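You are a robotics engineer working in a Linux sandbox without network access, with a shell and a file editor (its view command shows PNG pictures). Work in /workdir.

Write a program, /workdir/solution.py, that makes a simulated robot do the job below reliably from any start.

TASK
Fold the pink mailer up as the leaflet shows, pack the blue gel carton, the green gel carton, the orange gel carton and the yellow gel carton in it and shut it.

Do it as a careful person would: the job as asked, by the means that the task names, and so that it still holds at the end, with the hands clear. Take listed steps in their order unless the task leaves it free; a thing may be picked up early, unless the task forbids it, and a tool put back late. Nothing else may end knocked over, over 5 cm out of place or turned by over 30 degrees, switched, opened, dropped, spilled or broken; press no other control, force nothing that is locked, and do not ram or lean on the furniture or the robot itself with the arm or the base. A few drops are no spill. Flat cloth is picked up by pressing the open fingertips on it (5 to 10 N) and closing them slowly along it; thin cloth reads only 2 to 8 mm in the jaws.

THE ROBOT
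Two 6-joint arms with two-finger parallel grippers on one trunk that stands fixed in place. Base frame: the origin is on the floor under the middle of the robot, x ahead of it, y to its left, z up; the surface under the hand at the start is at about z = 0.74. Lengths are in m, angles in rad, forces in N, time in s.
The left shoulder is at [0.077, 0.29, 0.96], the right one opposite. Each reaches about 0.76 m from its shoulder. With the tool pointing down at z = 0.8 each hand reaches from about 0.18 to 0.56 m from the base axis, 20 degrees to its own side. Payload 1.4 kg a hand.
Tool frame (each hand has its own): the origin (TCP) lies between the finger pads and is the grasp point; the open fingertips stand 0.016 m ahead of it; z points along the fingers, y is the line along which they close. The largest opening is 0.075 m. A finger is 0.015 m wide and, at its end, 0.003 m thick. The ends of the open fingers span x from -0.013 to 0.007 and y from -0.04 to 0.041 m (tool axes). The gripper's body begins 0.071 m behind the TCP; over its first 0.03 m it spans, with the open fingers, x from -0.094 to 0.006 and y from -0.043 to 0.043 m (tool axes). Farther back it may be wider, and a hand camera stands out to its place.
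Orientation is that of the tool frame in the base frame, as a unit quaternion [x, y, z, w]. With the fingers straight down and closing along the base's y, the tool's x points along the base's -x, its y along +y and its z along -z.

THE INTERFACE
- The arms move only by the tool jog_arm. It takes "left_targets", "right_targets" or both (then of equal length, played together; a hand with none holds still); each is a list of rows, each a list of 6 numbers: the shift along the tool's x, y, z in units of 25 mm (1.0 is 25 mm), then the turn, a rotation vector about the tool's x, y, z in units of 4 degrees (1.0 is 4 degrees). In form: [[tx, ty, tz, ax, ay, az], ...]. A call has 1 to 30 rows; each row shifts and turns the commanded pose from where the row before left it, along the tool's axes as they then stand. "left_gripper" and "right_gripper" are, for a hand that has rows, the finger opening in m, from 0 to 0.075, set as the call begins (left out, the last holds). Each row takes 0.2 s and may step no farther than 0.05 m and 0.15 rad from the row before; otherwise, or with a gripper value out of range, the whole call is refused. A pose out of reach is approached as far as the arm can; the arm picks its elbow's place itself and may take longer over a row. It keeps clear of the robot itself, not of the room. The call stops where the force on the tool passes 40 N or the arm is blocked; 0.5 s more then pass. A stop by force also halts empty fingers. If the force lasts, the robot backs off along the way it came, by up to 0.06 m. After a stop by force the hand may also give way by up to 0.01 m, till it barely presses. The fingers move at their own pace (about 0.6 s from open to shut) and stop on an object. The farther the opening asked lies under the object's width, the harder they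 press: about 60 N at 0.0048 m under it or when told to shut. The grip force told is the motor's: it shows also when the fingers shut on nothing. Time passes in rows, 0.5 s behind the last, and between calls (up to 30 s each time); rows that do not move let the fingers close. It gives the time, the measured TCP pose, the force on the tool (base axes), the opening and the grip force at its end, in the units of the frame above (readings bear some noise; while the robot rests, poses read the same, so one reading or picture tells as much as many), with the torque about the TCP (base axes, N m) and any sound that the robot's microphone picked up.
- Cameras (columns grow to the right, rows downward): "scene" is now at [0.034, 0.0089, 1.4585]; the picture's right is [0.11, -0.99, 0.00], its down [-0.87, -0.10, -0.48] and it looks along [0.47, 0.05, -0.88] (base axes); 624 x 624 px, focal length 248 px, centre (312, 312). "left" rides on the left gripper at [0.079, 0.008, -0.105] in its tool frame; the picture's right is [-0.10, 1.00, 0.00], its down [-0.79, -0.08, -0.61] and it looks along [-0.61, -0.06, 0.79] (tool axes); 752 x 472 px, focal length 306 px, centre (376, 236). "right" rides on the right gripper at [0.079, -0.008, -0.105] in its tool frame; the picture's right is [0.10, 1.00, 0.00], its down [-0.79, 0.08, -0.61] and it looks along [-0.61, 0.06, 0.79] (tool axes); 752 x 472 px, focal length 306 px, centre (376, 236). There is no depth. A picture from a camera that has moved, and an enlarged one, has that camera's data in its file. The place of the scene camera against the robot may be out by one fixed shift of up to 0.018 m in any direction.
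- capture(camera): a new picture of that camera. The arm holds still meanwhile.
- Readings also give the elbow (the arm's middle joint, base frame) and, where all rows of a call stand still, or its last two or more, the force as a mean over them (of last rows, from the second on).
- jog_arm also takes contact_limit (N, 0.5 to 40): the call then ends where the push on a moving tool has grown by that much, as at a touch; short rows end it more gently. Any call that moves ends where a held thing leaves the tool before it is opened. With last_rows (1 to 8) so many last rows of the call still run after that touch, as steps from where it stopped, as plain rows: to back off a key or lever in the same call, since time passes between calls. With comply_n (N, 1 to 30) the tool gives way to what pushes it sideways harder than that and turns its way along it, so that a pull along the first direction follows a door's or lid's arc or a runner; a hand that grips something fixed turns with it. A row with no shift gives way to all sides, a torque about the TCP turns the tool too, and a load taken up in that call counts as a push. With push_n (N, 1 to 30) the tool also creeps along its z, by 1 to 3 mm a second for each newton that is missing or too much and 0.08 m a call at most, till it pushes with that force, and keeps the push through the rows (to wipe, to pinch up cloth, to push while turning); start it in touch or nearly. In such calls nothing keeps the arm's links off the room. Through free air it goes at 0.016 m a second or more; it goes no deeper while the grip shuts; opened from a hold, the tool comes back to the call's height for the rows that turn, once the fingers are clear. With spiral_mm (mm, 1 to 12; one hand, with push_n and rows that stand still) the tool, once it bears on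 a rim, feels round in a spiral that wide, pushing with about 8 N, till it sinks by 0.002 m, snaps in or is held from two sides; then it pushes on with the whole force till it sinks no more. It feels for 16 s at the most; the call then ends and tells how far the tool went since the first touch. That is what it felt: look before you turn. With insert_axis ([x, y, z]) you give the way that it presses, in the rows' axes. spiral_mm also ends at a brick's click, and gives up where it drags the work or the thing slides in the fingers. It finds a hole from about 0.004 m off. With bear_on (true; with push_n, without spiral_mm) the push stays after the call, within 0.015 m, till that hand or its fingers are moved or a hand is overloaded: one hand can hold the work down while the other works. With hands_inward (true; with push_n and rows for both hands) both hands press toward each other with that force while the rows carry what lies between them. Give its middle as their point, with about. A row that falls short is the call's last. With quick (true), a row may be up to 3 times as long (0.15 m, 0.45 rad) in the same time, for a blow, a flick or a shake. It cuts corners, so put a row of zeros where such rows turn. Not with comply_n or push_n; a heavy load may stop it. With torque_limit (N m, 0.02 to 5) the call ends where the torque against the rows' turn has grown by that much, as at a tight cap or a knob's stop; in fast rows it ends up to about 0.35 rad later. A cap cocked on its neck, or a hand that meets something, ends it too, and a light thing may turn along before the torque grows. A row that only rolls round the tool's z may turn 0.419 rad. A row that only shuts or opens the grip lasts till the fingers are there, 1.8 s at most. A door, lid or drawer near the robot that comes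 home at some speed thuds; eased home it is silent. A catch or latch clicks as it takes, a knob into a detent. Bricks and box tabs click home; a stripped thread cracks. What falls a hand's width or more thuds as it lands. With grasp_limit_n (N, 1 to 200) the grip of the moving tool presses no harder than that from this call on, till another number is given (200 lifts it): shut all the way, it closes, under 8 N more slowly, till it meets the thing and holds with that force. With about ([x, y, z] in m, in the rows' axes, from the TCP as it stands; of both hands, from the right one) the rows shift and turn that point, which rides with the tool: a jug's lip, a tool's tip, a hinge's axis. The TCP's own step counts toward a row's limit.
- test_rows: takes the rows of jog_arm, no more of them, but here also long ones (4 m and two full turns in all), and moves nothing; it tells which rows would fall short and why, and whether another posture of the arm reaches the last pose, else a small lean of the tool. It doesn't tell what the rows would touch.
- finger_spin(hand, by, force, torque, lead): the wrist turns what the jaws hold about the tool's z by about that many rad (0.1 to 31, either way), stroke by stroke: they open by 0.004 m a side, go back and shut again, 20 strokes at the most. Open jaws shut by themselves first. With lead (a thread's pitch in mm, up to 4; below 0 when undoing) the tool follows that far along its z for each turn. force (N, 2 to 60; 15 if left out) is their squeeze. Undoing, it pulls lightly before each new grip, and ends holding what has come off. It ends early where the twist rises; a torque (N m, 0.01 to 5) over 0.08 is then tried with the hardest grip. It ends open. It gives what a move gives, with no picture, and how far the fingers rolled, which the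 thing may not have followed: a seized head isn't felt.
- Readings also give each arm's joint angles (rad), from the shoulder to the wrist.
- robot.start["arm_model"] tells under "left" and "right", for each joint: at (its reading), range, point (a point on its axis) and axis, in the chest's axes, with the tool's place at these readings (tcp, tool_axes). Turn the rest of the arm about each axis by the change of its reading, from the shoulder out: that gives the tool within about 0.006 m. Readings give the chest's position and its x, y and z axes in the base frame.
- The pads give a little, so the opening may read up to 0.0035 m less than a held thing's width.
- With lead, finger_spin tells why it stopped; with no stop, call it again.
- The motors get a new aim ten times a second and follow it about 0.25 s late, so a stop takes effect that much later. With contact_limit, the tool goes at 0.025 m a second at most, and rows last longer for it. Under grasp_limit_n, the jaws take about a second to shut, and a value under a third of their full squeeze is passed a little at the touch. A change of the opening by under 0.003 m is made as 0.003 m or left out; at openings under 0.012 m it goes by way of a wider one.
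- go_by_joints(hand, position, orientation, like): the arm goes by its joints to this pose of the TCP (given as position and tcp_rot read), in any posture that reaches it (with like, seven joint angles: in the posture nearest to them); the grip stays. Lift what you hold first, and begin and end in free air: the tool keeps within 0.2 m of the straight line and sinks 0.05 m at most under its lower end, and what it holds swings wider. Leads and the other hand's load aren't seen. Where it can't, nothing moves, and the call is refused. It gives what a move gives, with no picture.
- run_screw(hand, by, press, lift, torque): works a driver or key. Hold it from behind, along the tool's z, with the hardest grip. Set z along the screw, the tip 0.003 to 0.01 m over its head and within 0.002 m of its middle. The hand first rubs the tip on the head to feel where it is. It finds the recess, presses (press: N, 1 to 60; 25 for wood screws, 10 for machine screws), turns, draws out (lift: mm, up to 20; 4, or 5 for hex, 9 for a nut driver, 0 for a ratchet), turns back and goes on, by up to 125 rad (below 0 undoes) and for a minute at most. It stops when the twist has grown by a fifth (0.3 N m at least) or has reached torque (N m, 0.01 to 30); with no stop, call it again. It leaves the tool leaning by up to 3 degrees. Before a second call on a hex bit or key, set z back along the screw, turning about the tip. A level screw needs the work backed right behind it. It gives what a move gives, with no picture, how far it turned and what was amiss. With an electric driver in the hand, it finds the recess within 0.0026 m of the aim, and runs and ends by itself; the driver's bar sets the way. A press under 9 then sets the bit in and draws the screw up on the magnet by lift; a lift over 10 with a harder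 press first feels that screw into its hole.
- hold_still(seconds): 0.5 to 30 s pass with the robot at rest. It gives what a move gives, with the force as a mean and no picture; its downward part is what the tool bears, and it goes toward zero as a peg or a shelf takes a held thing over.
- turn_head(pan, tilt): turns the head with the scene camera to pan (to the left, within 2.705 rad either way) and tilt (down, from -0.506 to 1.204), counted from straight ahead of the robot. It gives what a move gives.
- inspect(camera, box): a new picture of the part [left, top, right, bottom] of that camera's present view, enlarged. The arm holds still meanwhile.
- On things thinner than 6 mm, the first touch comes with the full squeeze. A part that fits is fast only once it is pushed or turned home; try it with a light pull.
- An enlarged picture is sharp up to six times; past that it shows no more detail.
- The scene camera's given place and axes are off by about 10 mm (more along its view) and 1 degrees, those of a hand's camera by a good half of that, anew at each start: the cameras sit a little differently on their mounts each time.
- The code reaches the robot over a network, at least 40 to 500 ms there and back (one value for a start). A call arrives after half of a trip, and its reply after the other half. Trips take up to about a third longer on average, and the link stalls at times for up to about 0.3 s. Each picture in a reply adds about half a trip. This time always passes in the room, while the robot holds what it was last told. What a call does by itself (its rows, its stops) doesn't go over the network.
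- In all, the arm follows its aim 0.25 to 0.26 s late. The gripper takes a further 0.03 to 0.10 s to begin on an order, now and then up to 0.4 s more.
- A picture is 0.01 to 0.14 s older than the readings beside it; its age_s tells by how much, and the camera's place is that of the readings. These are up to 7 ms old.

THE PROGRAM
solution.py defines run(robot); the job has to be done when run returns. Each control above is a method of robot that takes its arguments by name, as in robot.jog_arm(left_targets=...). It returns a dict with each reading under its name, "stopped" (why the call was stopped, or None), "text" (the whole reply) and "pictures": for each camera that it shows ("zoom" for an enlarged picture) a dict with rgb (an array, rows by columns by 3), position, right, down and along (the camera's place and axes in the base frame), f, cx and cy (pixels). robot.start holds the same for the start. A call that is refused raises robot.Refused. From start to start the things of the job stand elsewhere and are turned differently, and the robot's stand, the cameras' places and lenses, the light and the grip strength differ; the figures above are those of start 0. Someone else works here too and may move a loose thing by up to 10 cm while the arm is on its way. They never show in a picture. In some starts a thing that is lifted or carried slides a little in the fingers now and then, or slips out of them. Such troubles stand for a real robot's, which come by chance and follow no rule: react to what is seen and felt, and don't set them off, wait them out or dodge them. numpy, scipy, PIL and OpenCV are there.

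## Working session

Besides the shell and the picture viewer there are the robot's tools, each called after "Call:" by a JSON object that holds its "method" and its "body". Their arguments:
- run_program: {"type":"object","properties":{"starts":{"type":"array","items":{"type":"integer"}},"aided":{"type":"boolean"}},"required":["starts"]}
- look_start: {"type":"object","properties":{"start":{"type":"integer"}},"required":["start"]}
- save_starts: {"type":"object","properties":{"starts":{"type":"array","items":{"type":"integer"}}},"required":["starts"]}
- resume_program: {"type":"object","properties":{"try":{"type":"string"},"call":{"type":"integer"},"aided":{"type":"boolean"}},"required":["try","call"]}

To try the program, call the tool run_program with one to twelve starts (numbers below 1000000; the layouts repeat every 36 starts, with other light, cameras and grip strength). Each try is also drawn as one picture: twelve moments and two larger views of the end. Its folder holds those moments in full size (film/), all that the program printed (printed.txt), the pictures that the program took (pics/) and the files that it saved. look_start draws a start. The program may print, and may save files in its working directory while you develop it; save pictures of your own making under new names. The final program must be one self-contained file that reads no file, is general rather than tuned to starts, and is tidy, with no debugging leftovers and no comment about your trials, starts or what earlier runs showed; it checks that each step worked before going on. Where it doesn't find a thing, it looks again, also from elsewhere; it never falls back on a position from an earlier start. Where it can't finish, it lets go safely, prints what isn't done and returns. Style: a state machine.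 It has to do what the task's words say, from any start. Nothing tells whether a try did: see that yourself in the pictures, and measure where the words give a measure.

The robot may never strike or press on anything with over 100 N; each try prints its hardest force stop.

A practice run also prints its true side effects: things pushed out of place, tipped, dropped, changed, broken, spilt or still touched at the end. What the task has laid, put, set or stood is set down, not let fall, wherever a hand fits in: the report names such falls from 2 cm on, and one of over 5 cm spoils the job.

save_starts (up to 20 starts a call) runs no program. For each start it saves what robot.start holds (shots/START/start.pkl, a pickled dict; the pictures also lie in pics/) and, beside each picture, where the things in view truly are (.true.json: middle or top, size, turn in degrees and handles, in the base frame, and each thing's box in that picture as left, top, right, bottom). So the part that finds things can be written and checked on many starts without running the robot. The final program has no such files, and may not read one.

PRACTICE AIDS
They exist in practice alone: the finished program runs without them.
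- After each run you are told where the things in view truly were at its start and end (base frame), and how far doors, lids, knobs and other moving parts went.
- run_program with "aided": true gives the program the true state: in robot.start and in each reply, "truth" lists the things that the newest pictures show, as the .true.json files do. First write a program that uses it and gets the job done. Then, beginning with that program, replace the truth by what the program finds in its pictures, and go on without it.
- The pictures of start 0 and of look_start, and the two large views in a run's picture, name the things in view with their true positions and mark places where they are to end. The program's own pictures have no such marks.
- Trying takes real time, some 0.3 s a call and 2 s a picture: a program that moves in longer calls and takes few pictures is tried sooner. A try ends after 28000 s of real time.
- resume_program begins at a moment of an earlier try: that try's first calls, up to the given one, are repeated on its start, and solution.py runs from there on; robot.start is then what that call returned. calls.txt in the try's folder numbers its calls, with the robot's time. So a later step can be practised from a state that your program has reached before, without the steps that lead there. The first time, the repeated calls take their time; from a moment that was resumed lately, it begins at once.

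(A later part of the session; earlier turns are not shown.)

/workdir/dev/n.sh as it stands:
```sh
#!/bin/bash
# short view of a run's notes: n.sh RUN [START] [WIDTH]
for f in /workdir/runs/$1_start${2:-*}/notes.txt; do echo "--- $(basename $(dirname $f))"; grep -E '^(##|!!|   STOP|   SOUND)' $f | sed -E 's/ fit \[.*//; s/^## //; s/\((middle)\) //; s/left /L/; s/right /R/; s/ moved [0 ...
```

```bash
cd /workdir && for s in 38 39; do echo "--- $s"; awk '/== pack blue/{p=1} p' runs/080_start$s/notes.txt | cut -c1-170 | head -95; done
```

```text
--- 38
== pack blue R 0.0 t2158
   tip [462.1 112.7  74.1] z [-0.7  5.7 -8.2] x [ 2.5 -7.8 -5.7]
   carton [ 511.1 -404.6  766. ] hand [9.4 3.6] 0 true [16.8  3.6] -2
   check 297 4
 grip    r c1149 gap 35.9 lag -2 1 1 rot 0 0 -0 F -0 -2 3 | RFE=90 Rw=90 | mv 2 1 -3 
   check 159 2
 above   r c1158 gap 35.9 lag -1 0 -0 rot 0 0 0 F 0 0 2 | B=89 lid=-16 Lt=80 | mv 2 1 -3 
 down    r c1160 gap 35.9 lag -1 -1 2 rot -0 0 0 F 0 2 -4 |  | mv 2 1 -3 
## c1164 pack blue R 0.0 ->  | (402,59,-1) moved 0 d0.05
== pack green R 0.0 t2207
   tip [530.6 127.8  74.6] z [-0.9  5.7 -8.2] x [ 1.3 -8.1 -5.7]
   carton [ 525.2 -473.   766. ] hand [0.4 4.8] 1 true [19.5  5.1] -1
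   check 297 4
 grip    r c1179 gap 35.4 lag 0 -2 -2 rot -0 0 -0 F -0 -0 1 | RFE=90 Rw=90 | mv 2 2 -2 
   check 150 2
 above   r c1188 gap 35.4 lag -1 -1 0 rot 0 0 0 F 1 -1 4 | B=89 lid=-16 Lt=80 | mv 2 2 -2 
 down    r c1190 gap 35.4 lag 3 -3 2 rot -0 -1 0 F -2 2 -3 |  | mv 2 2 -2 
## c1195 pack green R 0.0 ->  | (402,59,-0) moved 0 d0.04
== pack orange R 0.0 t2260
   tip [598.9 142.   74.1] z [-0.2  4.8 -8.8] x [ 2.2 -8.6 -4.7]
   carton [ 539.3 -541.7  766. ] hand [-0.3 -5.3] 2 true [-21.9  -4. ] -1
== pack orange R 0.0 t2272
   tip [604.1 142.8  73.5] z [ 0.4  4.9 -8.7] x [ 2.8 -8.4 -4.6]
   carton [ 540.  -546.9  766. ] hand [0.1 0.2] -0 true [-21.6   1.8] -3
   check 287 3
 grip    r c1215 gap 35.9 lag 1 -3 -3 rot -1 -0 -0 F -0 -1 2 |  | mv 1 1 -3 
   check 155 1
 above   r c1224 gap 35.9 lag 2 -1 -2 rot -0 0 -0 F 0 -1 5 | B=89 lid=-16 RFE=90 Rw=90 Lt=80 | mv 1 1 -3 
 down    r c1226 gap 35.9 lag 1 -1 -3 rot -1 -0 0 F -0 1 -2 |  | mv 1 1 -3 
## c1231 pack orange R 0.0 ->  | (402,58,-0) moved 0 d0.08
== pack orange L 0.0 t2338
   tip [21.4 -2.3 69.4] z [ 3.1  3.6 -8.8] x [-5.8 -6.7 -4.7]
   carton [399.9  36.9 760.8] hand [-2.4  3.5] 42 true [-3.   3.8] 40
== pack orange L 0.0 t2357
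   tip [25.7 -2.7 69.4] z [-0.1  4.7 -8.8] x [ 0.2 -8.8 -4.7]
   carton [399.4  32.6 760.8] hand [-0.3 -0.5] -0 true [ 0.2 -0.6] -2
   check 169 1
 grip    l c1257 gap 35.4 lag 15 11 17 rot 3 -4 0 F -0 1 -6 | F=90 B=89 lid=-16 RFE=90 Rw=90 Lt=80 | mv 9 11 2 
   check 21 117
!! Trouble in pack: the mailer has been moved
   STOP stopped in row 4 (left hand): the force on the tool changed by as much as was asked; the commanded pose now lies on the row's line, as far along as the tool got
## c1269 pack orange L 0.0 ->  | (413,52,4) moved 12 d0.04
== pack yellow R 0.0 t2434
   tip [668.6 117.4  74.6] z [-0.4  6.7 -7.4] x [ 0.4 -7.4 -6.7]
   carton [ 553.3 -610.   766. ] hand [ 2.  -5.6] 1 true [-24.6  -5.8] -1
== pack yellow R 0.0 t2444
   tip [673.8 119.7  74.6] z [-0.5  6.7 -7.4] x [ 0.5 -7.4 -6.7]
   carton [ 556.  -615.3  766. ] hand [1.  0.3] 0 true [-26.7   0.2] -2
   check 266 1
 grip    r c1302 gap 35.9 lag -2 0 0 rot -0 1 0 F -0 -0 1 |  | mv 3 1 -2 
   check 167 2
 above   r c1312 gap 35.4 lag -0 -2 -1 rot -0 -0 -0 F 0 -0 1 | B=89 lid=-16 Lt=80 | mv 3 1 -2 
 down    r c1314 gap 35.4 lag -3 20 31 rot 5 1 -1 F -2 4 -10 |  | mv 3 1 -2 
## c1319 pack yellow R 0.0 ->  | (413,52,4) moved 0 d0.06
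== pack orange L 0.1 t2512
   tip [ 6.5  3.5 69.4] z [-3.3  4.7 -8.2] x [ 4.8 -6.7 -5.7]
   carton [398.2  30.4 760.8] hand [28.8 10.5] -3 true [-3.  -5.8] -43
== pack orange L 0.0 t2530
   tip [-11.2  11.5  69.4] z [-3.1  4.9 -8.2] x [ 4.4 -6.9 -5.7]
   carton [413.7  56.8 760.8] hand [ 6.  -1.9] -10 true [-26.8 -16. ] -38
== pack orange L 0.0 t2548
   tip [-11.   18.5  69.4] z [-2.2  5.3 -8.2] x [ 3.1 -7.6 -5.7]
   carton [419.6  58.8 760.8] hand [-21.7 -18.1] -27 true [-28.9 -20. ] -28
   check 168 1
 grip    l c1351 gap 35.4 lag 2 2 -1 rot 0 -0 0 F 0 -1 3 | B=89 lid=-16 | mv -2 -14 -5 
   check 29 134
!! Trouble in pack: the mailer has been moved
## c1363 pack orange L 0.0 ->  | (397,56,1) moved 16 d0.06
== drag to [440.  60.  10.] L 0.0 t2594
   tip [-26.2 -67.1  51.4] z [ 7.7  0.1 -6.4] x [-6.4  0.1 -7.7]
   check 203 5
 pinch   l c1376 gap 2.4 lag -1 -1 -1 rot -0 0 0 F -1 -0 2 | RFE=90 Lw=92 | mv 2 0 -2 
 dragged l c1382 gap 30.5 lag 1 -3 -1 rot -1 0 -0 F -1 -0 1 | lid=-15 | mv 6 2 -3 
## c1386 drag to [440.  60.  10.] L 0.0 -> tuck=63 | (441,58,9) moved 2 d0.07
== fetch yellow L 0.1 t2630
   tip [-6.6 50.  68.6] z [ 0.9  6.5 -7.6] x [ 1.1 -7.6 -6.4]
   carton [504.7  78.4 760.8] hand [-10.1  36. ] 21 true [-28.3   1.9] 66
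== fetch yellow L 0.2 t2650
   tip [-34.2  34.9  69.4] z [-2.5  5.9 -7.7] x [ 3.  -7.1 -6.4]
   carton [482.4 108.4 760.8] hand [ 105.7 -107.2] 63 true [-22.7 -40.6] 80
== pack yellow L 0.1 t2669
   tip [ 13.8 197.6  65.5] z [ 5.6  2.  -8.1] x [-8.3  0.1 -5.6]
   carton [632.6  99.2 758. ] hand None true [  9.5 146.6] 72
   check 102 157
 grip    l c1423 gap 55.1 lag 6 7 16 rot 1 -2 0 F -0 1 -4 | B=89 lid=-15 tuck=60 Lw=147 | mv 51 80 -48 
!! Trouble in pack: the carton is not in the fingers
   STOP stopped in row 12 (left hand): the held thing left the tool; the commanded pose is now the measured one
## c1427 pack yellow L 0.1 -> lid=-14 tuck=54 Lw=76 | (549,40,-40) moved 109 d0.09 pos [-1.  7.]
== drag to [360.  60. -10.] L 0.0 t2744
   tip [ 76.2 -67.4  46.1] z [ 3.4  0.2 -9.4] x [-9.4  0.1 -3.4]
   check 249 18
 pinch   l c1442 gap 2.7 lag 0 -2 -0 rot -0 -0 -0 F -0 -0 3 | B=89 RFE=90 | mv 5 5 -2 
 dragged l c1448 gap 29.7 lag -2 -1 -2 rot -0 0 0 F -0 0 1 |  | mv -1 5 -3 
## c1452 drag to [360.  60. -10.] L 0.0 -> tuck=60 Lw=73 | (363,60,-11) moved 3 d0.09
!! Trouble in pack: no carton can be reached
--- 39
== pack blue R 0.0 t2018
   tip [150.  222.8  74.1] z [-2.8  5.  -8.2] x [ 5.3 -6.3 -5.7]
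   carton [623.9 -90.7 766. ] hand [-0.2 -0.7] 1 true [-3.5 -1.6] -0
   check 293 9
 grip    r c1050 gap 36.8 lag 0 2 2 rot 0 -1 -0 F -1 1 -2 | B=89 lid=-16 tuck=62 RFE=90 Rt=80 | mv 1 -2 -1 
   check 154 3
 above   r c1059 gap 35.8 lag -2 1 2 rot 0 0 0 F -0 -0 2 |  | mv 1 -2 -1 
 down    r c1061 gap 35.8 lag 0 -2 4 rot -0 -0 -0 F -0 2 -5 |  | mv 1 -2 -1 
## c1065 pack blue R 0.0 ->  | (402,61,-0) moved 1 d0.08
== pack green R 0.0 t2073
   tip [208.  261.8  74.1] z [-2.4  5.2 -8.2] x [ 4.8 -6.7 -5.7]
   carton [ 662.6 -148.4  766. ] hand [-1.4 -1.5] 0 true [-3.2 -2.2] -1
   check 294 6
 grip    r c1080 gap 36.2 lag -0 -0 -2 rot 0 -0 -0 F 0 -0 1 | B=89 lid=-16 RFE=90 Rt=80 Rw=89 | mv 1 -2 -1 
   check 145 3
 above   r c1090 gap 35.5 lag 1 2 0 rot 0 0 -0 F 1 -0 2 |  | mv 1 -2 -1 
 down    r c1092 gap 35.5 lag 5 -1 2 rot -0 -1 -1 F -2 2 -3 |  | mv 1 -2 -1 
## c1097 pack green R 0.0 ->  | (402,61,-0) moved 0 d0.05
== pack orange R 0.0 t2138
   tip [265.4 301.4  74.1] z [-3.2  5.9 -7.4] x [ 4.6 -5.9 -6.7]
   carton [ 701.9 -206.1  766. ] hand [-3.1 -2.1] 2 true [-4.6 -1.7] 1
   check 253 1
 grip    r c1109 gap 36.2 lag 1 -1 -1 rot -0 -0 -0 F -0 1 -1 | B=89 lid=-16 RFE=90 Rt=80 Rw=89 | mv 1 -2 -1 
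   check 169 1
 above   r c1118 gap 35.8 lag -0 0 -0 rot -0 0 0 F 0 -1 2 |  | mv 1 -2 -1 
 down    r c1120 gap 35.5 lag 0 -1 2 rot -0 -0 0 F -1 2 -4 |  | mv 1 -2 -1 
## c1125 pack orange R 0.0 ->  | (402,61,-0) moved 0 d0.06
== pack yellow R 0.3 t2206
   tip [317.1 350.9  73.5] z [-2.9  7.1 -6.5] x [ 4.5 -5.  -7.4]
   carton [ 740.9 -264.2  766. ] hand [-14.7  -1.4] -1 true [-4.9 -2.7] -0
== pack yellow R 0.1 t2221
   tip [325.8 339.   73.5] z [-2.8  7.1 -6.5] x [ 4.4 -5.  -7.4]
   carton [ 728.9 -272.8  766. ] hand [11.  -0.4] 1 true [ 9.8 -1.2] 0
   check 253 0
 grip    r c1150 gap 39.0 lag 1 -0 -2 rot 0 -1 -0 F -0 -1 1 | B=89 lid=-16 tuck=62 RFE=90 Rt=80 Rw=89 | mv 1 -2 -1 
   check 131 0
 above   r c1160 gap 35.5 lag 1 1 -0 rot -0 -0 0 F 1 -0 1 |  | mv 1 -2 -1 
 down    r c1162 gap 35.5 lag 1 0 4 rot -0 -0 -0 F -1 2 -3 |  | mv -0 -2 -1 
## c1167 pack yellow R 0.1 ->  | (402,61,-0) moved 1 d0.03
== fetch orange R 0.1 t2297
   tip [56.9  6.7 67.7] z [-0.6  3.  -9.5] x [ 9.6 -2.4 -1.3]
   carton [409.6   7.2 760.8] hand [40.6 17.6] -76 true [20.9 20.4] -72
!! Trouble in pack: no carton can be reached
## c1183 fetch orange R 0.1 ->  | (402,61,-0) moved 0 d0.05
== fetch orange R 0.0 t2340
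   tip [46.1 12.3 68.6] z [ 1.8  5.1 -8.4] x [-5.1 -6.8 -5.2]
   carton [403.2  19.8 760.8] hand [  8.8 -12.2] 22 true [11.6 -9.5] 23
== fetch orange L 0.2 t2382
   tip [ 27.1 -30.5  68.6] z [-1.3  4.1 -9. ] x [-0.6 -9.1 -4. ]
   carton [399.6  34.4 760.8] hand [ 0.3 -7.6] -15 true [3.6 1.4] 1
!! Trouble in pack: no carton can be reached
## c1206 fetch orange L 0.2 ->  | (402,61,-0) moved 0 d0.06
== fetch yellow L 0.3 t2425
   tip [-24.8  38.8  67.7] z [ 0.4  7.6 -6.4] x [ 3.3 -6.2 -7.1]
   carton [429.2  85.7 760.8] hand [38.6  4.2] 18 true [-17.2  -4.5] 1
== pack orange R 0.0 t2455
   tip [ 13.  -11.4  68.9] z [ 1.6  3.3 -9.3] x [-6.1 -7.1 -3.6]
   carton [400.1  40.9 760.8] hand [ 4.8 -6.6] 39 true [ 1.8 -8.7] 40
== pack orange L 0.0 t2478
   tip [28.6 -2.4 69.4] z [-0.   4.7 -8.8] x [ 0.1 -8.8 -4.7]
   carton [399.7  32.7 760.8] hand [10.7 18.9] -79 true [-3.6  0.3] 1
   check 135 1
 grip    l c1240 gap 35.5 lag 12 16 17 rot 4 -3 1 F -0 1 -7 | B=89 lid=-15 RFE=90 Rt=80 Rw=89 | mv 8 21 1 
   check 20 110
!! Trouble in pack: the mailer has been moved
   STOP stopped in row 5 (left hand): the force on the tool changed by as much as was asked; the commanded pose now lies on the row's line, as far along as the tool got
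## c1252 pack orange L 0.0 ->  | (430,57,1) moved 28 d0.07
== fetch yellow L 0.2 t2540
   tip [-23.8  23.5  68.6] z [-1.2  6.4 -7.6] x [ 3.5 -6.9 -6.4]
   carton [441.   80.8 760.8] hand [2.6 5.8] -7 true [-1.  -0.8] -0
== fetch yellow L 0.1 t2564
   tip [-28.1  26.   67.7] z [ 1.4  7.5 -6.4] x [ 2.4 -6.6 -7.1]
   carton [443.5  86.7 760.8] hand [-132.6   -8.5] 24 true [2.9 7. ] 7
== pack orange L 0.0 t2595
   tip [29.7 -3.4 68.9] z [ 4.2  3.9 -8.2] x [-4.9 -6.6 -5.7]
   carton [408.3  42.3 760.8] hand [-52.7  20.2] -53 true [-10.6  13.6] 38
   check 126 0
 grip    l c1285 gap 36.8 lag 6 6 6 rot 1 -2 0 F -2 -2 2 | B=89 lid=-15 RFE=90 Rt=80 Rw=89 | mv -2 -7 -4 
   check 24 110
!! Trouble in pack: the mailer has been moved
## c1297 pack orange L 0.0 ->  | (421,60,-3) moved 10 d0.05
!! Trouble in pack: finding the cartons did not work
!! Not done: stopped in pack; the mailer is not shut; cartons not packed: orange, yellow.
```

```bash
cd /workdir && grep -n "CARTON" src/00_head.py src/20_card.py src/30_world.py src/35_tracks.py | head -20; awk '/^CARTON_GRIP|^# .*carton/{p=1} p' src/37_moves.py | head -130; cat src/54_find_things.py | sed -n 1,110p
```

```text
# ---------------------------------------------------------------- finding the cartons and mapping the table

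COLOURS = ['blue', 'green', 'orange', 'yellow']
CUBE = np.array([(x, y, z) for x in (-1, 1) for y in (-1, 1) for z in (-1, 1)], float)
COMPASS = np.c_[np.cos(np.arange(40) * np.pi / 20), np.sin(np.arange(40) * np.pi / 20)]
TRAY = np.array([290.0, 130.0, 8.0])


def box_corners(block):
    return block.middle + (CUBE * block.half) @ block.axes.T


def wood_colour(views, mailer):
    """The red and the blue of the table round the flat mailer, as one camera shows them."""
    ring, samples = mailer.point('base', (EDGE_POINT + 20 * EDGE_NORMAL)[EDGE_IS_CUT]), []
    for view in views:
        pixels = view.pixels(ring)
        pixels = pixels[(view.at(view.open, pixels) > 0.99) & (view.at(view.light, pixels) < 5.45)]
        samples.append([view.at(view.red, pixels), view.at(view.blue, pixels)])
    return np.median(np.hstack(samples + [[[0.2] * 9, [-0.33] * 9]]), axis=1)


def colour_mask(view, wood, colour):
    red, blue = view.red - wood[0], view.blue - wood[1]
    return (view.open > 0) & {'blue': (red < -0.5) & (blue > 0.4),
                              'green': (red < -0.55) & (blue < -0.1),
                              'orange': (red > 0.12) & (blue < -0.1) & (red - blue > 0.34),
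                              'yellow': (red > -0.42) & (red < -0.03) & (blue < -0.32)}[colour]


def colour_patch(view, wood, colour):
    """The pixels of a colour that lie together as those of one carton do, or None."""
    mask = colour_mask(view, wood, colour)
    pixels = np.argwhere(mask)[:, ::-1].astype(float)
    places = view.on_level(view.place + view.rays(pixels), TABLE + 30)
    scale = np.linalg.norm(places - view.place, axis=1) / view.focal
    solid = grown(mask, -1)[mask] * (scale < 1500 / view.focal) * scale ** 2
    if solid.sum() < 40:
        return None
    tries = places[solid > 0][::1 + np.count_nonzero(solid) // 60]
    middle = max(tries, key=lambda place: solid @ (np.linalg.norm(places - place, axis=1) < 50))
    parts = cv2.connectedComponents(grown(mask, 1).astype('u1'))[1][mask]
    near = np.linalg.norm(places - middle, axis=1) < 95
    return pixels[near & (np.bincount(parts, near * scale ** 2)[parts] > 15)]


def find_carton(view, wood, colour, level, mailer):
    """A carton that lies on some level, fitted to the hull of its colour; or None."""
    pixels = colour_patch(view, wood, colour)
    if pixels is None or len(pixels) < 8:
        return None
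    extents, height = (pixels @ COMPASS.T).max(0) + 0.3, level + CARTON[2] / 2
    middle = view.on_level(view.place + view.rays((pixels.min(0) + pixels.max(0)) / 2), height)
    scale = np.linalg.norm(middle - view.place) / view.focal

    def misses(x):
        corners = np.array([x[0], x[1], height]) + (CUBE * CARTON / 2) @ about(2, x[2] / 40).T
        reach = view.pixels(corners) @ COMPASS.T
        short = (reach.max(0) - extents) * scale
        clear = view.at(view.open, view.pixels(corners)) * (card_depth(mailer, view.place, corners - view.place) > 0.995)
        return np.where(short > 0, short * (0.1 + 0.6 * clear[reach.argmax(0)]), short)

    best = min((least_squares(misses, [*middle[:2], 40 * heading], loss='cauchy', f_scale=1.5, xtol=1e-4)
                for heading in np.arange(4) * np.pi / 4), key=lambda fit: fit.cost)
    return Block((*best.x[:2], height), CARTON, best.x[2] / 40)


def visible_share(view, mailer, block):
    """How much of a block's top is in sight."""
    points = block.middle + (np.stack(combinations([-0.8, 0, 0.8], [-0.7, 0, 0.7], [1]), 1) * block.half) @ block.axes.T
    return np.mean(view.at(view.open, view.pixels(points)) * (card_depth(mailer, view.place, points - view.place) > 1))


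def tray_under(cartons):
    """The board on which the row of cartons lies at first."""
    middles = np.array([carton.middle[:2] for carton in cartons])
    along = np.linalg.svd(middles - middles.mean(0))[2][0]
    return Block((*middles.mean(0), TABLE + TRAY[2] / 2), TRAY, np.arctan2(along[1], along[0]))


class Table:
    """How far the table goes and what stands on it. Whatever hides it is taken to be as high as the view allows."""

    TOPS, LAYER = [15.0, 40.0, 70.0, 110.0, 160.0, 220.0, 300.0], 6.0

    def __init__(self):
        self.tray, self.cartons = None, {}
        self.inside = np.full(Ground.SHAPE, 1e3)
        self.field = np.full((70,) + Ground.SHAPE, 1e3, 'f2')

    @property
    def blocks(self):
        return [block for block in (self.tray, *self.cartons.values()) if block]

    def holding(self, cartons):
        """The same table with other cartons on it."""
        table = copy.copy(self)
        table.cartons = cartons
        return table

    def survey(self, view, wood, mailer):
        red, blue, light, clear = view.from_above(view.red, view.blue, view.light, view.open)
        card = grown(Ground.fill(view.on_level(corners_of(mailer))), 3)
        known = card | grown(Ground.fill([view.on_level(box_corners(block)) for block in self.blocks]), 3)
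        alike = (abs(red - wood[0]) < 0.15) & (abs(blue - wood[1]) < 0.12)
        glaring = (light > 5.35) & (blue < wood[1] + 0.3)
        slope = np.dot(np.stack(np.gradient(cv2.GaussianBlur(light, (0, 0), 0.7)), -1), (1, 1j))
        wooden, seen = (alike | glaring) & (abs(slope) < 0.036) & (clear > 0.99), grown(np.pad(clear[1:-1, 1:-1] > 0.99, 1), -4)
        bare = grown(grown(wooden | card, -2), 2) & ~self.floor(grown(grown(wooden & ~card, -2), 2), seen & ~grown(known, 1), slope, mailer)
        parts = cv2.connectedComponents(bare.astype('u1'), connectivity=4)[1]
```

```bash
cd /workdir && ls runs/080_start39/ | grep look1[0-3] | tr '\n' ' '; ls runs/080_start39/pics | grep png | tail -75 | tr '\n' ' '
```

```text
look1036_0.png look1036_1.png look1065_0.png look1065_1.png look1097_0.png look1097_1.png look1125_0.png look1125_1.png look1167_0.png look1167_1.png look1183_0.png look1183_1.png look1206_0.png look1206_1.png look1252_0.png look1252_1.png look1297_0.png look1297_1.png 1349_zoom.png 1350_scene.png 1351_zoom.png 138_right.png 143_zoom.png 144_scene.png 145_zoom.png 146_scene.png 149_zoom.png 171_scene.png 172_zoom.png 175_zoom.png 193_scene.png 194_zoom.png 196_zoom.png 218_scene.png 219_zoom.png 221_zoom.png 252_scene.png 253_zoom.png 255_zoom.png 272_scene.png 273_zoom.png 275_zoom.png 297_scene.png 298_zoom.png 300_zoom.png 317_scene.png 318_zoom.png 320_zoom.png 342_scene.png 343_zoom.png 346_zoom.png 389_scene.png 390_zoom.png 393_zoom.png 434_scene.png 435_zoom.png 437_zoom.png 479_scene.png 480_zoom.png 482_zoom.png 521_scene.png 522_zoom.png 524_zoom.png 567_scene.png 568_zoom.png 570_zoom.png 586_scene.png 587_zoom.png 590_zoom.png 607_scene.png 608_zoom.png 610_zoom.png 762_scene.png 763_zoom.png 766_zoom.png 806_scene.png 807_zoom.png 810_zoom.png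 859_scene.png 860_zoom.png 862_zoom.png 878_scene.png 879_zoom.png 882_zoom.png 940_scene.png 941_zoom.png 944_zoom.png 961_scene.png 962_zoom.png 964_zoom.png 995_scene.png 996_zoom.png 999_zoom.png 
```

```bash
cd /workdir && grep -n "^def \|^[A-Z_]* *=\|^class " src/37_moves.py | tail -32; sed -n '/^CARTON/,$p' src/37_moves.py | head -120; grep -n "^CARTON" src/*.py
python3 - <<'E'
import cv2,numpy as np
rows=[]
for s,ls in((39,[1065,1097,1125,1167]),(38,[1164,1195,1231,1319])):
    rows.append(np.hstack([cv2.resize(cv2.imread(f'/workdir/runs/080_start{s}/look{l}_1.png'),(400,400)) for l in ls]))
cv2.imwrite('/tmp/a.png',np.vstack(rows))
E
```

```text
171:def stepping(count, steps, reach=1):
178:def pinch_ways(name, edges, pointing, slants, bends=(0.0,)):
200:def wall_stations(shapes, name, pinch, held, costs):
216:def front_track(angles, lead, last):
224:def back_track(angles, side, lead, last, toll=0.0):
239:def flap_names(side):
243:def flap_ways(side):
249:def under(mailer, name, out, along, axes):
255:def flap_shape(mailer, side, degrees):
260:LIFT = [(8, 5, 28, 53, 0.8, 52), (22, 8, 32, 51, 1.6, 52), (43, 9, 34, 49, 1.8, 50), (63, 9, 35, 48, 1.9, 47),
263:ROLL = [(58, 53, 15, 34, 0.7, 54), (70, 55, 16, 34, 1.1, 53), (79, 53, 16, 34, 0.8, 50), (88, 51, 15, 34, 0.7, 45),
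269:def lift_track(angles, side, steepness):
285:def curl_track(angles, side, last):
309:def seat_stations(mailer, side):
322:def seat_track(angles, side):
327:def roll_track(angles, side, steepness):
350:def pinch_drag(angles):
358:def press_drag(angles, spot):
365:def wing_track(angles, side, last):
375:def tuck_track(angles, last, lean):
399:CLOSING = [(15, 106, 22, 77, 42.5, 2.4, 3.8), (33, 108, 29, 67, 42.5, 2.8, 4.1), (50, 112, 37, 60, 42.5, 3.8, 4.8),
404:def closing_track(angles):
433:def shut_track(angles):
442:CARTON = np.array([85.0, 36.0, 36.0])
443:CARTON_PLACES = [(68.0, 12 * DEG), (-68.0, -12 * DEG), (23.0, 0.0), (-23.0, 0.0)]
445:PACK_GRIPS = np.arange(0, 57, 7) * DEG, [-12.0, 0.0, 12.0, 24.0], np.arange(-10, 11, 5) * DEG, [0.0]
446:FETCH_GRIPS = np.arange(0, 65, 8) * DEG, [-28.0, -16.0, -3.0, 12.0], np.arange(-24, 25, 8) * DEG, np.arange(-20, 21, 10) * DEG
447:CARTON_BALLS = np.array([(x, 0, 0, 24) for x in (-26, 0, 26)], float)
450:def carton_stations(mailer, carton, grips):
469:def pack_track(mailer, carton, place):
482:def fetch_track(mailer, carton, goal, end):
493:def rake_track(mailer, carton, way):
CARTON = np.array([85.0, 36.0, 36.0])
CARTON_PLACES = [(68.0, 12 * DEG), (-68.0, -12 * DEG), (23.0, 0.0), (-23.0, 0.0)]
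CARTON_GAP, CARTON_DEPTH, CARTON_GRIP, RAKE = 52.0, 16.0, 8.0, 55.0
PACK_GRIPS = np.arange(0, 57, 7) * DEG, [-12.0, 0.0, 12.0, 24.0], np.arange(-10, 11, 5) * DEG, [0.0]
FETCH_GRIPS = np.arange(0, 65, 8) * DEG, [-28.0, -16.0, -3.0, 12.0], np.arange(-24, 25, 8) * DEG, np.arange(-20, 21, 10) * DEG
CARTON_BALLS = np.array([(x, 0, 0, 24) for x in (-26, 0, 26)], float)


def carton_stations(mailer, carton, grips):
    """Ways to take a carton by its sides, with the tool leaning along it, twisted round it and turned aside from it.

    Gives the stations that lift it, the fingertips and the tool in the frame of the carton as it is then held, and that frame.
    """
    end, sign, lean, shift, twist, yaw = combinations([0, np.pi], [1, -1], *grips)
    grip = jaw_axes(np.array([0.0, 1.0, 0.0]), -UP, sign, -lean)
    spot = np.outer(shift, (1, 0, 0)) + np.outer(CARTON[2] / 2 - CARTON_DEPTH - 6 * abs(np.sin(twist)), UP)
    lying = carton.axes @ about(2, end) @ about(0, twist)
    tips, axes = carton.middle + apply(lying, spot), about(2, yaw) @ lying @ grip
    cost = 4 * twist ** 2 + 2 * yaw ** 2 + ((shift - 12 * np.sin(lean)) / 55) ** 2 + 0.15 * lean ** 2
    ease = np.min([shortfall(joint_room(joints_for(tips - axes @ TIP, axes, side)), WANTED_JOINT_ROOM, LEAST_JOINT_ROOM) for side in SIDES], 0)
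    ways = np.argsort(cost + 3 * ease)[:np.isfinite(ease).sum().clip(1, 700)]
    tips, axes = (tips[ways] - mailer.place * (1, 1, 0)) @ mailer.axes, mailer.axes.T @ axes[ways]
    shape, gap = at_origin(mailer.angles), CARTON_GAP + 24 * np.sin(twist.max())
    return [Station(shape, tips - 25 * axes[:, :, 2] + UP * 30, axes, gap, touch=False, cost=cost[ways]), Station(shape, tips, axes, gap),
            Station(shape, tips + UP * 48, axes, CARTON[1], touch=False)], spot[ways], grip[ways], mailer.axes.T @ lying[ways]


def pack_track(mailer, carton, place):
    """The fingers take a carton and set it down in the mailer with its length from front to back."""
    stations, spot, grip, _ = carton_stations(mailer, carton, PACK_GRIPS)
    shape, (across, tilt) = stations[0].mailer, CARTON_PLACES[place]
    packed = about(1, -tilt) @ about(2, np.pi / 2)
    middle = np.array([across, -3.0, TABLE + BOARD + CARTON[2] / 2 * (np.cos(tilt) + abs(np.sin(tilt)))])
    tips, axes = middle + spot @ packed.T, packed @ grip
    stations += [Station(shape, tips + offset, axes, gap) for offset, gap in (
        ((-np.sin(tilt) * 40, -8, 78), CARTON[1]), ((-np.sin(tilt) * 20, -3, 42), CARTON[1]), ((0, 0, 0), CARTON[1] + 5),
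        (UP * 45 - 35 * axes[:, :, 2], CARTON[1] + 5))]
    return Track(stations, spot=spot, grip=grip)


def fetch_track(mailer, carton, goal, end):
    """The fingers take a carton as best they can, and set it down at a handier place, its far end first if they lean much."""
    stations, spot, grip, lying = carton_stations(mailer, carton, FETCH_GRIPS)
    lying = about(2, goal.heading + end - carton.heading) @ lying @ about(1, np.maximum(np.arcsin(grip[:, 0, 2]) - 44 * DEG, 0) / 2)
    middle = (goal.middle - mailer.place * (1, 1, 0)) @ mailer.axes
    tips, axes = middle + apply(lying, spot) + np.outer(abs(lying[:, 2]) @ CARTON - CARTON[2], UP / 2), lying @ grip
    stations += [Station(stations[0].mailer, tips + offset, axes, gap) for offset, gap in (
        (UP * 45, CARTON[1]), (UP * 20, CARTON[1]), (0, stations[0].gap), (UP * 30 - 25 * axes[:, :, 2], stations[0].gap))]
    return Track(stations, spot=spot, grip=grip, goal=goal)


def rake_track(mailer, carton, way):
    """The slanted fingers reach over a carton and draw it sideways."""
    back = way * carton.axes[:, 1] @ mailer.axes
    along, shape = np.cross(UP, back), at_origin(mailer.angles)
    sign, slope, swing = combinations([1, -1], np.arange(32, 61, 7) * DEG, np.arange(-40, 41, 10) * DEG)
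    pointing = -np.outer(np.cos(slope), back) - np.outer(np.sin(slope), UP) + np.outer(np.tan(swing), along)
    axes = tool_axes(pointing, np.outer(sign, along))
    edge = (carton.middle - mailer.place * (1, 1, 0)) @ mailer.axes + (UP - back) * CARTON[2] / 2
    tips = edge + 17 * axes[:, :, 2] - np.outer(6 / np.sin(slope), back)
    offsets = [UP * 45 + 10 * back, UP * 10 - 5 * back, -4 * back, RAKE * back, (RAKE - 8) * back + UP * 45]
    return Track([Station(shape, tips + offset, axes, cost=swing ** 2 + (slope - 60 * DEG) ** 2) for offset in offsets],
                 goal=Block(carton.middle + way * RAKE * carton.axes[:, 1], CARTON, carton.heading))
src/37_moves.py:442:CARTON = np.array([85.0, 36.0, 36.0])
src/37_moves.py:443:CARTON_PLACES = [(68.0, 12 * DEG), (-68.0, -12 * DEG), (23.0, 0.0), (-23.0, 0.0)]
src/37_moves.py:444:CARTON_GAP, CARTON_DEPTH, CARTON_GRIP, RAKE = 52.0, 16.0, 8.0, 55.0
src/37_moves.py:447:CARTON_BALLS = np.array([(x, 0, 0, 24) for x in (-26, 0, 26)], float)
```

View /tmp/a.png

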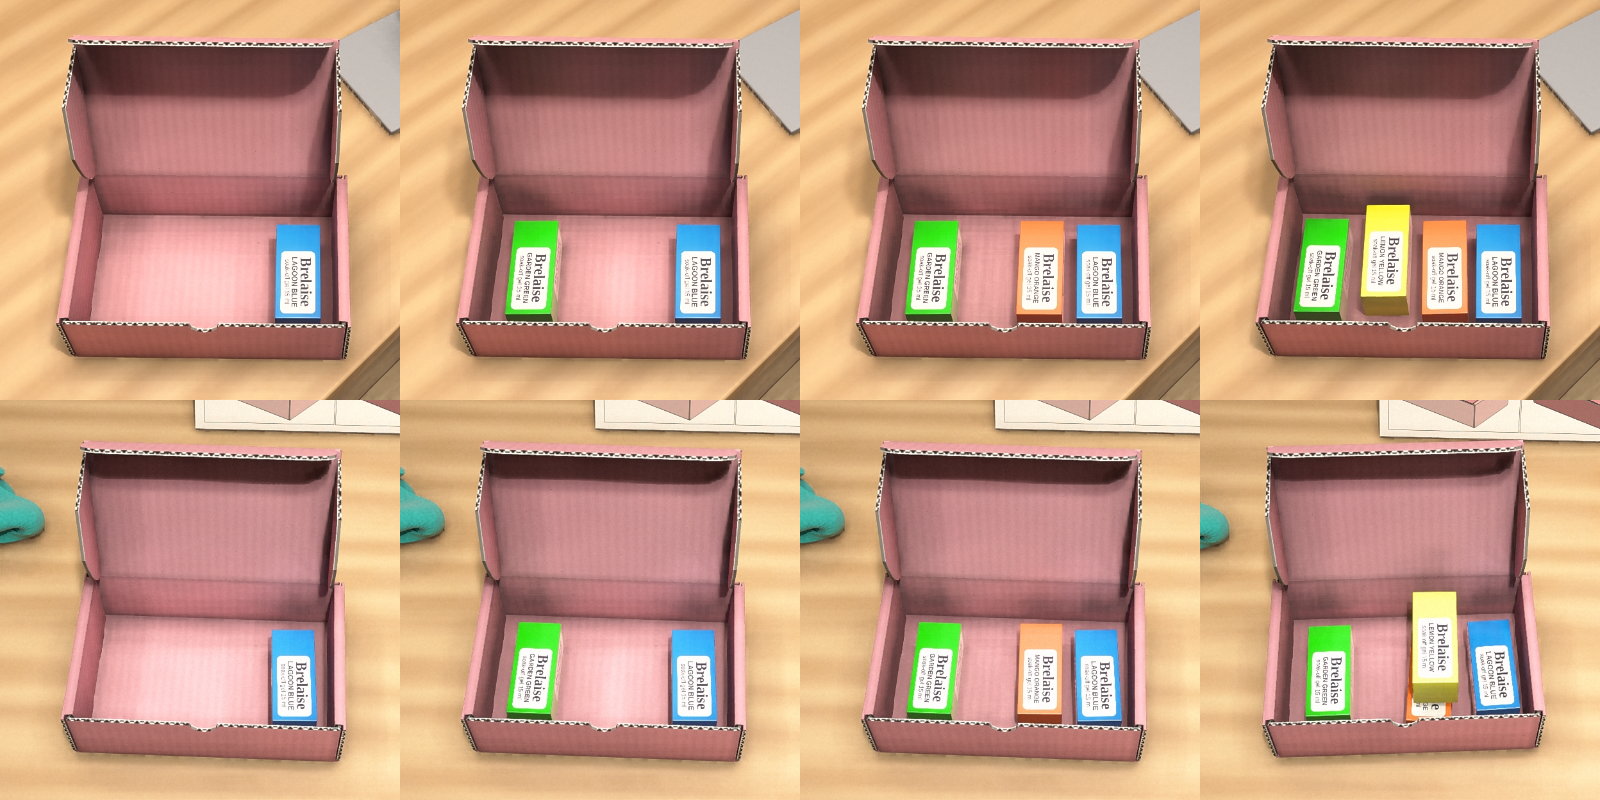

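```bash
cd /workdir && for s in 56; do echo "--- $s"; awk '/== (pack|fetch|rake) /{p=1} p' runs/080_start$s/notes.txt | grep -v '^ above\|   check\|^   tip' | cut -c1-150 | head -50; done; for s in 56 36 40 45 48; do dev/n.sh 080 $s 130 | grep -v "fold ear\|fold wing\|SOUND\|held thing" | cut -c1-120 | head -44; done; ls runs/080_start39/pics | grep -c true
```

```text
--- 56
== pack orange L 0.1 t1957
   carton [623.1 -36.9 766. ] hand [  9.1 -21. ] 36 true [  1.6 -14. ] 1
== pack yellow L 0.0 t1975
   carton [563.2 -72.3 766. ] hand [-8.2  3.8] -2 true [  0.1 -13.5] 2
 grip    l c1096 gap 35.2 lag -2 2 -1 rot -0 -0 1 F -1 -0 1 | lid=-17 tuck=63 RFE=90 RBE=90 | mv 2 5 3 
 down    l c1107 gap 35.2 lag -4 -2 -3 rot -0 1 0 F 1 2 -2 |  | mv 2 5 3 
## c1112 pack yellow L 0.0 ->  | (362,42,10) moved 0 d0.03
== fetch orange L 0.0 t2037
   carton [623.  -36.9 766. ] hand [9.  0.5] 2 true [-1.7 14.2] 1
 grip    l c1125 gap 35.5 lag 1 -1 -0 rot -0 -0 -0 F 1 0 -1 | lid=-17 tuck=63 RFE=90 RBE=90 | mv 2 5 3 
 down    l c1136 gap 35.5 lag -3 -4 -4 rot -1 1 0 F -0 0 1 |  | mv 2 5 3 
## c1140 fetch orange L 0.0 ->  | (363,43,10) moved 0 d0.03
== pack orange L 0.0 t2087
   carton [378.6 280.4 758. ] hand [-1.6  1.1] -1 true [-4.7 -0.3] 2
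 grip    l c1156 gap 35.2 lag -2 -3 -2 rot -1 1 -0 F 0 2 -4 | B=89 lid=-17 tuck=63 RBE=90 | mv 2 5 3 
 down    l c1167 gap 35.2 lag 0 -1 -1 rot -0 -0 0 F -0 2 -3 |  | mv 2 5 3 
## c1171 pack orange L 0.0 ->  | (363,43,10) moved 0 d0.03
== fetch green L 0.2 t2146
   carton [683.9  -1.9 766. ] hand [-8.9 -0.5] 2 true [  6.9 -12.9] 2
 grip    l c1187 gap 36.5 lag 1 1 4 rot 0 -0 0 F -1 -2 2 | B=89 lid=-17 tuck=63 RBE=90 | mv 2 5 3 
 down    l c1198 gap 35.7 lag -4 -3 -3 rot -1 1 1 F 0 1 0 |  | mv 2 5 3 
## c1202 fetch green L 0.2 ->  | (363,43,10) moved 0 d0.03
== pack green L 0.0 t2198
   carton [381.3 283.6 758. ] hand [-0.3  0.1] -2 true [-5.4 -0.4] 1
 grip    l c1218 gap 35.2 lag -0 2 -0 rot 0 0 0 F 0 0 -1 | B=89 lid=-17 tuck=63 RBE=90 | mv 2 5 3 
 down    l c1229 gap 35.2 lag -1 -0 2 rot -0 -0 -0 F 1 1 -4 |  | mv 2 5 3 
## c1233 pack green L 0.0 ->  | (363,43,10) moved 0 d0.03
== fetch blue L 0.2 t2252
   carton [743.9  33.1 766. ] hand [-10.8 -11.5] 15 true [  8.5 -14.4] 1
!! Trouble in pack: no carton can be reached
## c1245 fetch blue L 0.2 ->  | (363,43,10) moved 0 d0.03
== fetch blue L 0.2 t2274
   carton [743.9  33.1 766. ] hand [13.  12.3] 15 true [-8.5 14.4] 1
!! Trouble in pack: no carton can be reached
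## c1257 fetch blue L 0.2 ->  | (363,42,10) moved 0 d0.06
== fetch blue L 0.2 t2296
   carton [743.8  33.  766. ] hand [-11.4 -12.6] 15 true [  8.6 -14.5] 2
!! Trouble in pack: no carton can be reached
## c1269 fetch blue L 0.2 ->  | (363,42,10) moved 0 d0.06
== fetch blue L 0.2 t2318
   carton [743.7  33.  766. ] hand [-11.8 -12.6] 15 true [  8.5 -14.6] 2
!! Trouble in pack: no carton can be reached
## c1281 fetch blue L 0.2 ->  | (363,42,10) moved 0 d0.05
== fetch blue L 0.2 t2339
   carton [743.8  33.  766. ] hand [ -9.9 -11.5] 15 true [  8.6 -14.5] 2
!! Trouble in pack: no carton can be reached
## c1293 fetch blue L 0.2 ->  | (363,42,10) moved 0 d0.05
== fetch blue L 0.2 t2360
   carton [743.8  33.  766. ] hand [ 9.9 11.5] 14 true [-8.6 14.5] 2
!! Trouble in pack: no carton can be reached
--- 080_start56
c81 drag to [388. 193.  32.] L 0.0 ->  | (377,194,31) moved 11
c166 pry front L 0.3 -> F=23 | (378,193,31)
c185 fold front L 0.0 -> F=82 | (381,192,31)
c208 pry ear (Lback ear) L 0.2 -> LBE=25 | (381,193,31)
c237 raise back (Lback ear) LR 0.4 -> B=29 LBE=18 | (381,192,31)
c257 fold back (Lback ear) L 0.1 -> B=79 LBE=-3 | (376,190,29) moved 5
c275 drag to [400.  60.   0.] L 0.0 -> B=75 Li=0 | (402,63,0)
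c298 pry side (Linner) L 0.1 -> Li=16 | (403,62,0)
c317 drag to [380. 100.  10.] L 0.0 ->  | (383,101,11)
c340 pry side (Rinner) R 0.2 -> Ri=18 | (383,101,11)
c567 lift side (right) RL 0.0 -> Ro=50 Ri=25 | (383,101,11)
c586 curl side (right) R 0.0 -> Ro=44 Rt=81 Ri=103 | (381,101,11)
!! Trouble in fold_sides: the side wall is stuck
c631 roll first side (right) RL 0.2 -> F=83 B=80 RBE=90 Ro=94 Rt=81 Ri=99 Rw=-0 Lw=0 | (382,101,11)
   STOP stopped in row 2 (Rhand): the force on the tool passed its limit at 40 N (the readings are from after the stop);
!! Trouble in fold_sides: the arm was stopped: stopped in row 2 (Rhand): the force on the tool passed its limit at 40 N 
c658 seat side (right) RL 0.0 -> F=83 B=80 Ro=52 Rt=48 Ri=33 | (382,101,11)
c726 roll first side (right) RL 0.3 -> F=91 B=91 Ro=90 Rt=81 Ri=99 | (385,102,11)
c777 lift side (left) LR 0.1 -> Lo=52 Li=19 | (385,102,11)
c796 curl side (left) L 0.2 -> Lo=40 Lt=46 Li=21 | (388,98,11) moved 5 ERR Li=6
c816 drag to [380. 100. -10.] L 0.0 -> Li=18 | (378,100,-10)
   STOP stopped in row 2 (Rhand): the force on the tool passed its limit at 40 N (the readings are from after the stop);
!! Trouble in fold_sides: the arm was stopped: stopped in row 2 (Rhand): the force on the tool passed its limit at 40 N 
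c869 roll side (left) LR 0.1 -> F=90 B=88 Lo=90 Lt=81 Li=99 | (381,100,-9)
c913 seat side (left) LR 0.1 -> F=91 B=90 Lo=90 Lt=81 Li=99 | (381,100,-9)
c934 drag to [380.  60.   0.] L 0.0 ->  | (382,61,0)
c970 fold tuck RL 0.0 -> lid=-20 tuck=72 | (382,61,0)
c1074 drag to [360.  40.  10.] L 0.0 ->  | (362,42,10)
c1112 pack yellow L 0.0 ->  | (362,42,10)
c1140 fetch orange L 0.0 ->  | (363,43,10)
c1171 pack orange L 0.0 ->  | (363,43,10)
c1202 fetch green L 0.2 ->  | (363,43,10)
c1233 pack green L 0.0 ->  | (363,43,10)
!! Trouble in pack: no carton can be reached
c1245 fetch blue L 0.2 ->  | (363,43,10)
!! Trouble in pack: no carton can be reached
c1257 fetch blue L 0.2 ->  | (363,42,10)
!! Trouble in pack: no carton can be reached
c1269 fetch blue L 0.2 ->  | (363,42,10)
!! Trouble in pack: no carton can be reached
c1281 fetch blue L 0.2 ->  | (363,42,10)
!! Trouble in pack: no carton can be reached
c1293 fetch blue L 0.2 ->  | (363,42,10)
--- 080_start36
c76 drag to [320.  30.  54.] L 0.0 ->  | (326,62,54) moved 32
c101 drag to [378. 109.  40.] L 0.0 ->  | (363,100,39) moved 17
c184 pry front L 0.4 -> F=7 | (363,99,39)
c205 drag to [284. 125.  24.] R 0.0 ->  | (297,123,24) moved 12
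c223 drag to [334. 143.  19.] L 0.0 ->  | (327,142,19) moved 7
c244 drag to [339. 140.  20.] L 0.0 ->  | (338,138,20)
c265 pry front L 0.4 -> F=29 | (338,138,20)
c289 drag to [381. 102.  28.] R 0.0 ->  | (371,110,29) moved 13
c308 fold front L 0.0 -> F=81 | (374,108,28)
c327 pry ear (Lback ear) L 0.3 -> LBE=25 | (375,107,28)
c356 raise back (Lback ear) LR 0.4 -> B=29 LBE=19 | (373,108,29)
c376 fold back (Lback ear) L 0.2 -> B=79 LBE=0 | (366,102,27) moved 9
c398 pry side (Rinner) R 0.2 -> Ri=18 | (366,103,28)
c419 drag to [380.  60.   0.] L 0.0 ->  | (384,60,-0)
c440 pry side (Linner) L 0.1 -> Li=16 | (384,58,-0)
c667 lift side (right) RL 0.0 -> Ro=50 Ri=25 | (384,58,-0)
c686 curl side (right) R 0.0 -> Ro=43 Rt=45 Ri=17 | (381,58,0)
c837 roll first side (right) RL 0.3 -> F=83 B=81 RBE=94 Ro=51 Rt=53 Ri=64 Rw=0 LFE=78 LBE=83 | (380,58,0)
c990 roll first side (right) RL 0.3 -> F=91 B=88 Ro=90 Rt=81 Ri=99 LBE=91 | (384,59,-0) ERR LFE=-11
c1083 lift side (left) LR 0.0 -> Lo=50 Li=23 | (384,59,-0)
c1102 curl side (left) L 0.0 -> Lo=42 Lt=46 Li=20 | (379,57,-1) moved 5
c1164 roll side (left) LR 0.2 -> F=91 B=90 Lo=90 Lt=81 Li=99 | (379,58,-1)
c1198 fold tuck RL 0.0 -> lid=-18 tuck=71 | (380,58,-1)
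c1330 pack green R 0.0 ->  | (380,59,-1)
c1365 pack blue R 0.0 ->  | (380,59,-1)
c1409 pack orange R 0.0 ->  | (380,59,-1)
c1437 drag to [380.  60. -10.] L 0.0 ->  | (380,59,-10)
c1469 pack yellow R 0.0 ->  | (380,59,-10)
c1506 close R 0.0 -> lid=88 tuck=90 | (378,53,-11) moved 7
c1509 (look) ->  | (378,54,-11)
!! Done: the mailer is folded, packed and shut.
--- 080_start40
c72 drag to [380. 140.  30.] L 0.0 ->  | (365,153,30) moved 20
c156 pry front L 0.3 -> F=23 | (364,153,30)
c175 fold front L 0.0 -> F=81 | (368,153,31)
c196 pry ear (Lback ear) L 0.2 -> LBE=3 | (368,153,31)
c215 drag to [340. 200.  10.] L 0.0 ->  | (342,199,10)
c238 pry ear (Rback ear) L 0.2 -> RBE=26 | (341,199,11)
c270 raise back (Rback ear) RL 0.4 -> B=30 lid=-3 RBE=31 Li=3 | (343,200,12)
c290 fold back (Rback ear) R 0.1 -> B=77 lid=-0 RBE=-0 Li=0 | (343,202,9)
c315 pry side (Rinner) L 0.2 -> tuck=3 Ri=18 Rw=-6 | (343,202,9)
c335 drag to [400.  60.   0.] L 0.0 -> B=73 lid=-3 tuck=0 | (403,59,0)
c359 pry side (Linner) L 0.1 -> Li=19 | (403,59,0)
c578 lift side (right) RL 0.0 -> Ro=52 Ri=21 | (404,59,0)
c597 curl side (right) R 0.1 -> Ro=44 Rt=45 Ri=18 | (402,60,0)
c666 roll first side (right) RL 0.2 -> F=87 B=88 Ro=90 Rt=81 Ri=99 | (403,63,-0)
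c717 lift side (left) LR 0.0 -> Lo=50 Li=24 | (403,63,-0)
c736 curl side (left) L 0.0 -> Lo=39 Lt=46 Li=22 | (402,62,-1) ERR Li=7
   STOP stopped in row 1 (Rhand): the force on the tool passed its limit at 40 N (the readings are from after the stop);
!! Trouble in fold_sides: the arm was stopped: stopped in row 1 (Rhand): the force on the tool passed its limit at 40 N 
c781 roll side (left) LR 0.1 -> F=89 B=90 Lo=89 Lt=81 Li=99 | (399,59,-1)
c916 seat side (left) LR 0.1 -> F=87 B=90 Lo=90 Lt=81 Li=99 | (399,60,-1)
c952 fold tuck RL 0.0 -> lid=-18 tuck=71 | (399,59,-1)
c1065 fetch green R 0.1 -> tuck=68 | (399,59,-0)
c1095 fetch green R 0.2 ->  | (399,59,-0)
c1126 pack green L 0.0 ->  | (399,59,-0)
c1172 fetch blue R 0.2 ->  | (399,59,-0)
c1203 pack blue L 0.0 ->  | (399,59,-0)
c1226 fetch orange R 0.1 ->  | (399,59,-0)
c1256 fetch orange R 0.2 ->  | (399,59,-0)
c1298 pack orange L 0.0 ->  | (399,59,-0)
c1328 fetch yellow R 0.3 ->  | (399,59,-0)
c1357 pack yellow L 0.0 ->  | (399,59,-0)
c1380 drag to [360.  60.  10.] L 0.0 -> F=89 | (359,61,10)
c1415 close L 0.0 -> lid=88 tuck=90 | (366,66,10) moved 9
c1418 (look) ->  | (366,66,10)
!! Done: the mailer is folded, packed and shut.
--- 080_start45
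c77 drag to [341. 226.  56.] L 0.0 ->  | (346,265,56) moved 39
c96 drag to [346. 193.  42.] L 0.0 ->  | (349,217,43) moved 24
c181 pry front L 0.6 -> F=18 | (345,217,44)
c202 drag to [371. 226.  49.] L 0.0 ->  | (366,220,48) moved 7
c221 fold front L 0.0 -> F=82 | (371,220,50) moved 5
c244 pry ear (Lback ear) L 0.3 -> LBE=24 | (371,220,49)
c276 raise back (Lback ear) LR 0.4 -> B=35 LBE=14 | (370,221,49)
c296 drag to [380. 120. -10.] L 0.0 ->  | (379,119,-10)
c317 fold back (Rback ear) R 0.1 -> B=78 RBE=-6 LBE=5 Lw=-4 | (392,124,-16) moved 14
c339 pry side (Linner) L 0.2 -> Li=21 | (392,124,-16)
c357 drag to [380. 220.  10.] L 0.0 ->  | (380,220,10)
c382 pry side (Rinner) L 0.2 -> Ri=18 Rw=3 | (380,221,11)
c613 lift side (right) RL 0.0 -> Ro=50 Ri=23 | (380,221,11)
c633 curl side (right) L 0.0 -> Ro=45 Rt=45 Ri=16 | (376,222,12)
c700 roll first side (right) RL 0.1 -> F=91 B=89 Ro=90 Rt=81 Ri=99 | (378,223,12)
c751 lift side (left) LR 0.1 -> Lo=49 Li=26 | (379,223,12)
c770 curl side (left) L 0.2 -> Lo=39 Lt=45 Li=18 | (386,218,12) moved 9
c790 drag to [380. 120. -10.] L 0.0 ->  | (383,122,-9)
c850 roll side (left) LR 0.0 -> F=90 B=90 Lo=90 Lt=81 Li=99 | (383,122,-9)
c869 drag to [400.  80.   0.] L 0.0 ->  | (400,81,1)
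c905 fold tuck RL 0.0 -> lid=-18 tuck=71 | (401,81,1)
c1018 drag to [360. 140.   0.] L 0.0 ->  | (359,140,0)
c1049 pack orange L 0.1 ->  | (359,140,0)
c1072 pack green L 0.1 ->  | (359,140,0)
c1104 pack green L 0.1 ->  | (359,139,0)
c1137 pack yellow R 0.1 ->  | (359,139,0)
c1168 pack blue L 0.1 ->  | (359,139,0)
c1206 close R 0.0 -> lid=89 tuck=90 | (357,130,-4) moved 9
c1209 (look) ->  | (356,130,-4)
!! Done: the mailer is folded, packed and shut.
--- 080_start48
c77 drag to [357. 137.  40.] L 0.0 ->  | (355,120,40) moved 17
c165 pry front L 0.3 -> F=24 | (357,120,40)
c184 fold front L 0.0 -> F=82 | (360,120,40)
c203 drag to [340. 140.  20.] L 0.0 ->  | (342,141,20)
c226 pry ear (Lback ear) L 0.2 -> LBE=24 | (342,141,20)
c245 drag to [320.  80.  20.] L 0.0 ->  | (324,81,20)
c276 raise back (Lback ear) LR 0.2 -> B=39 LBE=26 | (324,81,20)
c295 fold back (Lback ear) L 0.2 -> B=80 LBE=-4 | (322,74,17) moved 8
c319 pry side (Rinner) R 0.2 -> Ri=18 | (323,74,17)
c340 drag to [380.  60.   0.] L 0.0 -> B=75 | (382,59,-0)
c363 pry side (Linner) L 0.1 -> Li=11 | (382,58,-0)
c386 pry side (Linner) L 0.3 -> Li=29 | (380,60,-1)
c616 lift side (right) RL 0.0 -> Ro=50 Ri=25 | (380,60,-1)
c635 curl side (right) R 0.0 -> Ro=43 Rt=44 Ri=15 | (381,60,-1)
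c697 roll first side (right) RL 0.2 -> F=88 B=89 lid=-0 Ro=90 Rt=81 Ri=99 Rw=0 | (382,60,-1)
c748 lift side (left) LR 0.0 -> Lo=12 Li=29 | (382,60,-1)
c799 lift side (left) LR 0.1 -> Lo=15 Li=29 | (383,60,-1)
c849 lift side (left) LR 0.2 -> Lo=41 Lt=11 Li=26 | (383,60,-1)
c867 curl side (left) L 0.0 -> Lo=35 Lt=46 Li=22 | (380,59,-1)
c929 roll side (left) LR 0.2 -> F=89 B=89 Lo=90 Lt=81 Li=99 | (380,60,-1)
c961 fold tuck RL 0.0 -> lid=-17 tuck=71 | (381,60,-1)
c1081 pack blue R 0.0 ->  | (381,60,-1)
c1110 fetch green R 0.1 ->  | (381,60,-1)
c1140 pack green L 0.0 ->  | (381,60,-1)
c1172 pack orange R 0.3 -> tuck=72 Rw=108 | (382,58,-1)
c1205 pack yellow L 0.3 ->  | (382,58,-1)
c1243 close R 0.0 -> lid=84 tuck=90 | (391,55,-2) moved 10
c1246 (look) ->  | (391,55,-2)
!! Done: the mailer is folded, packed and shut.
0
```

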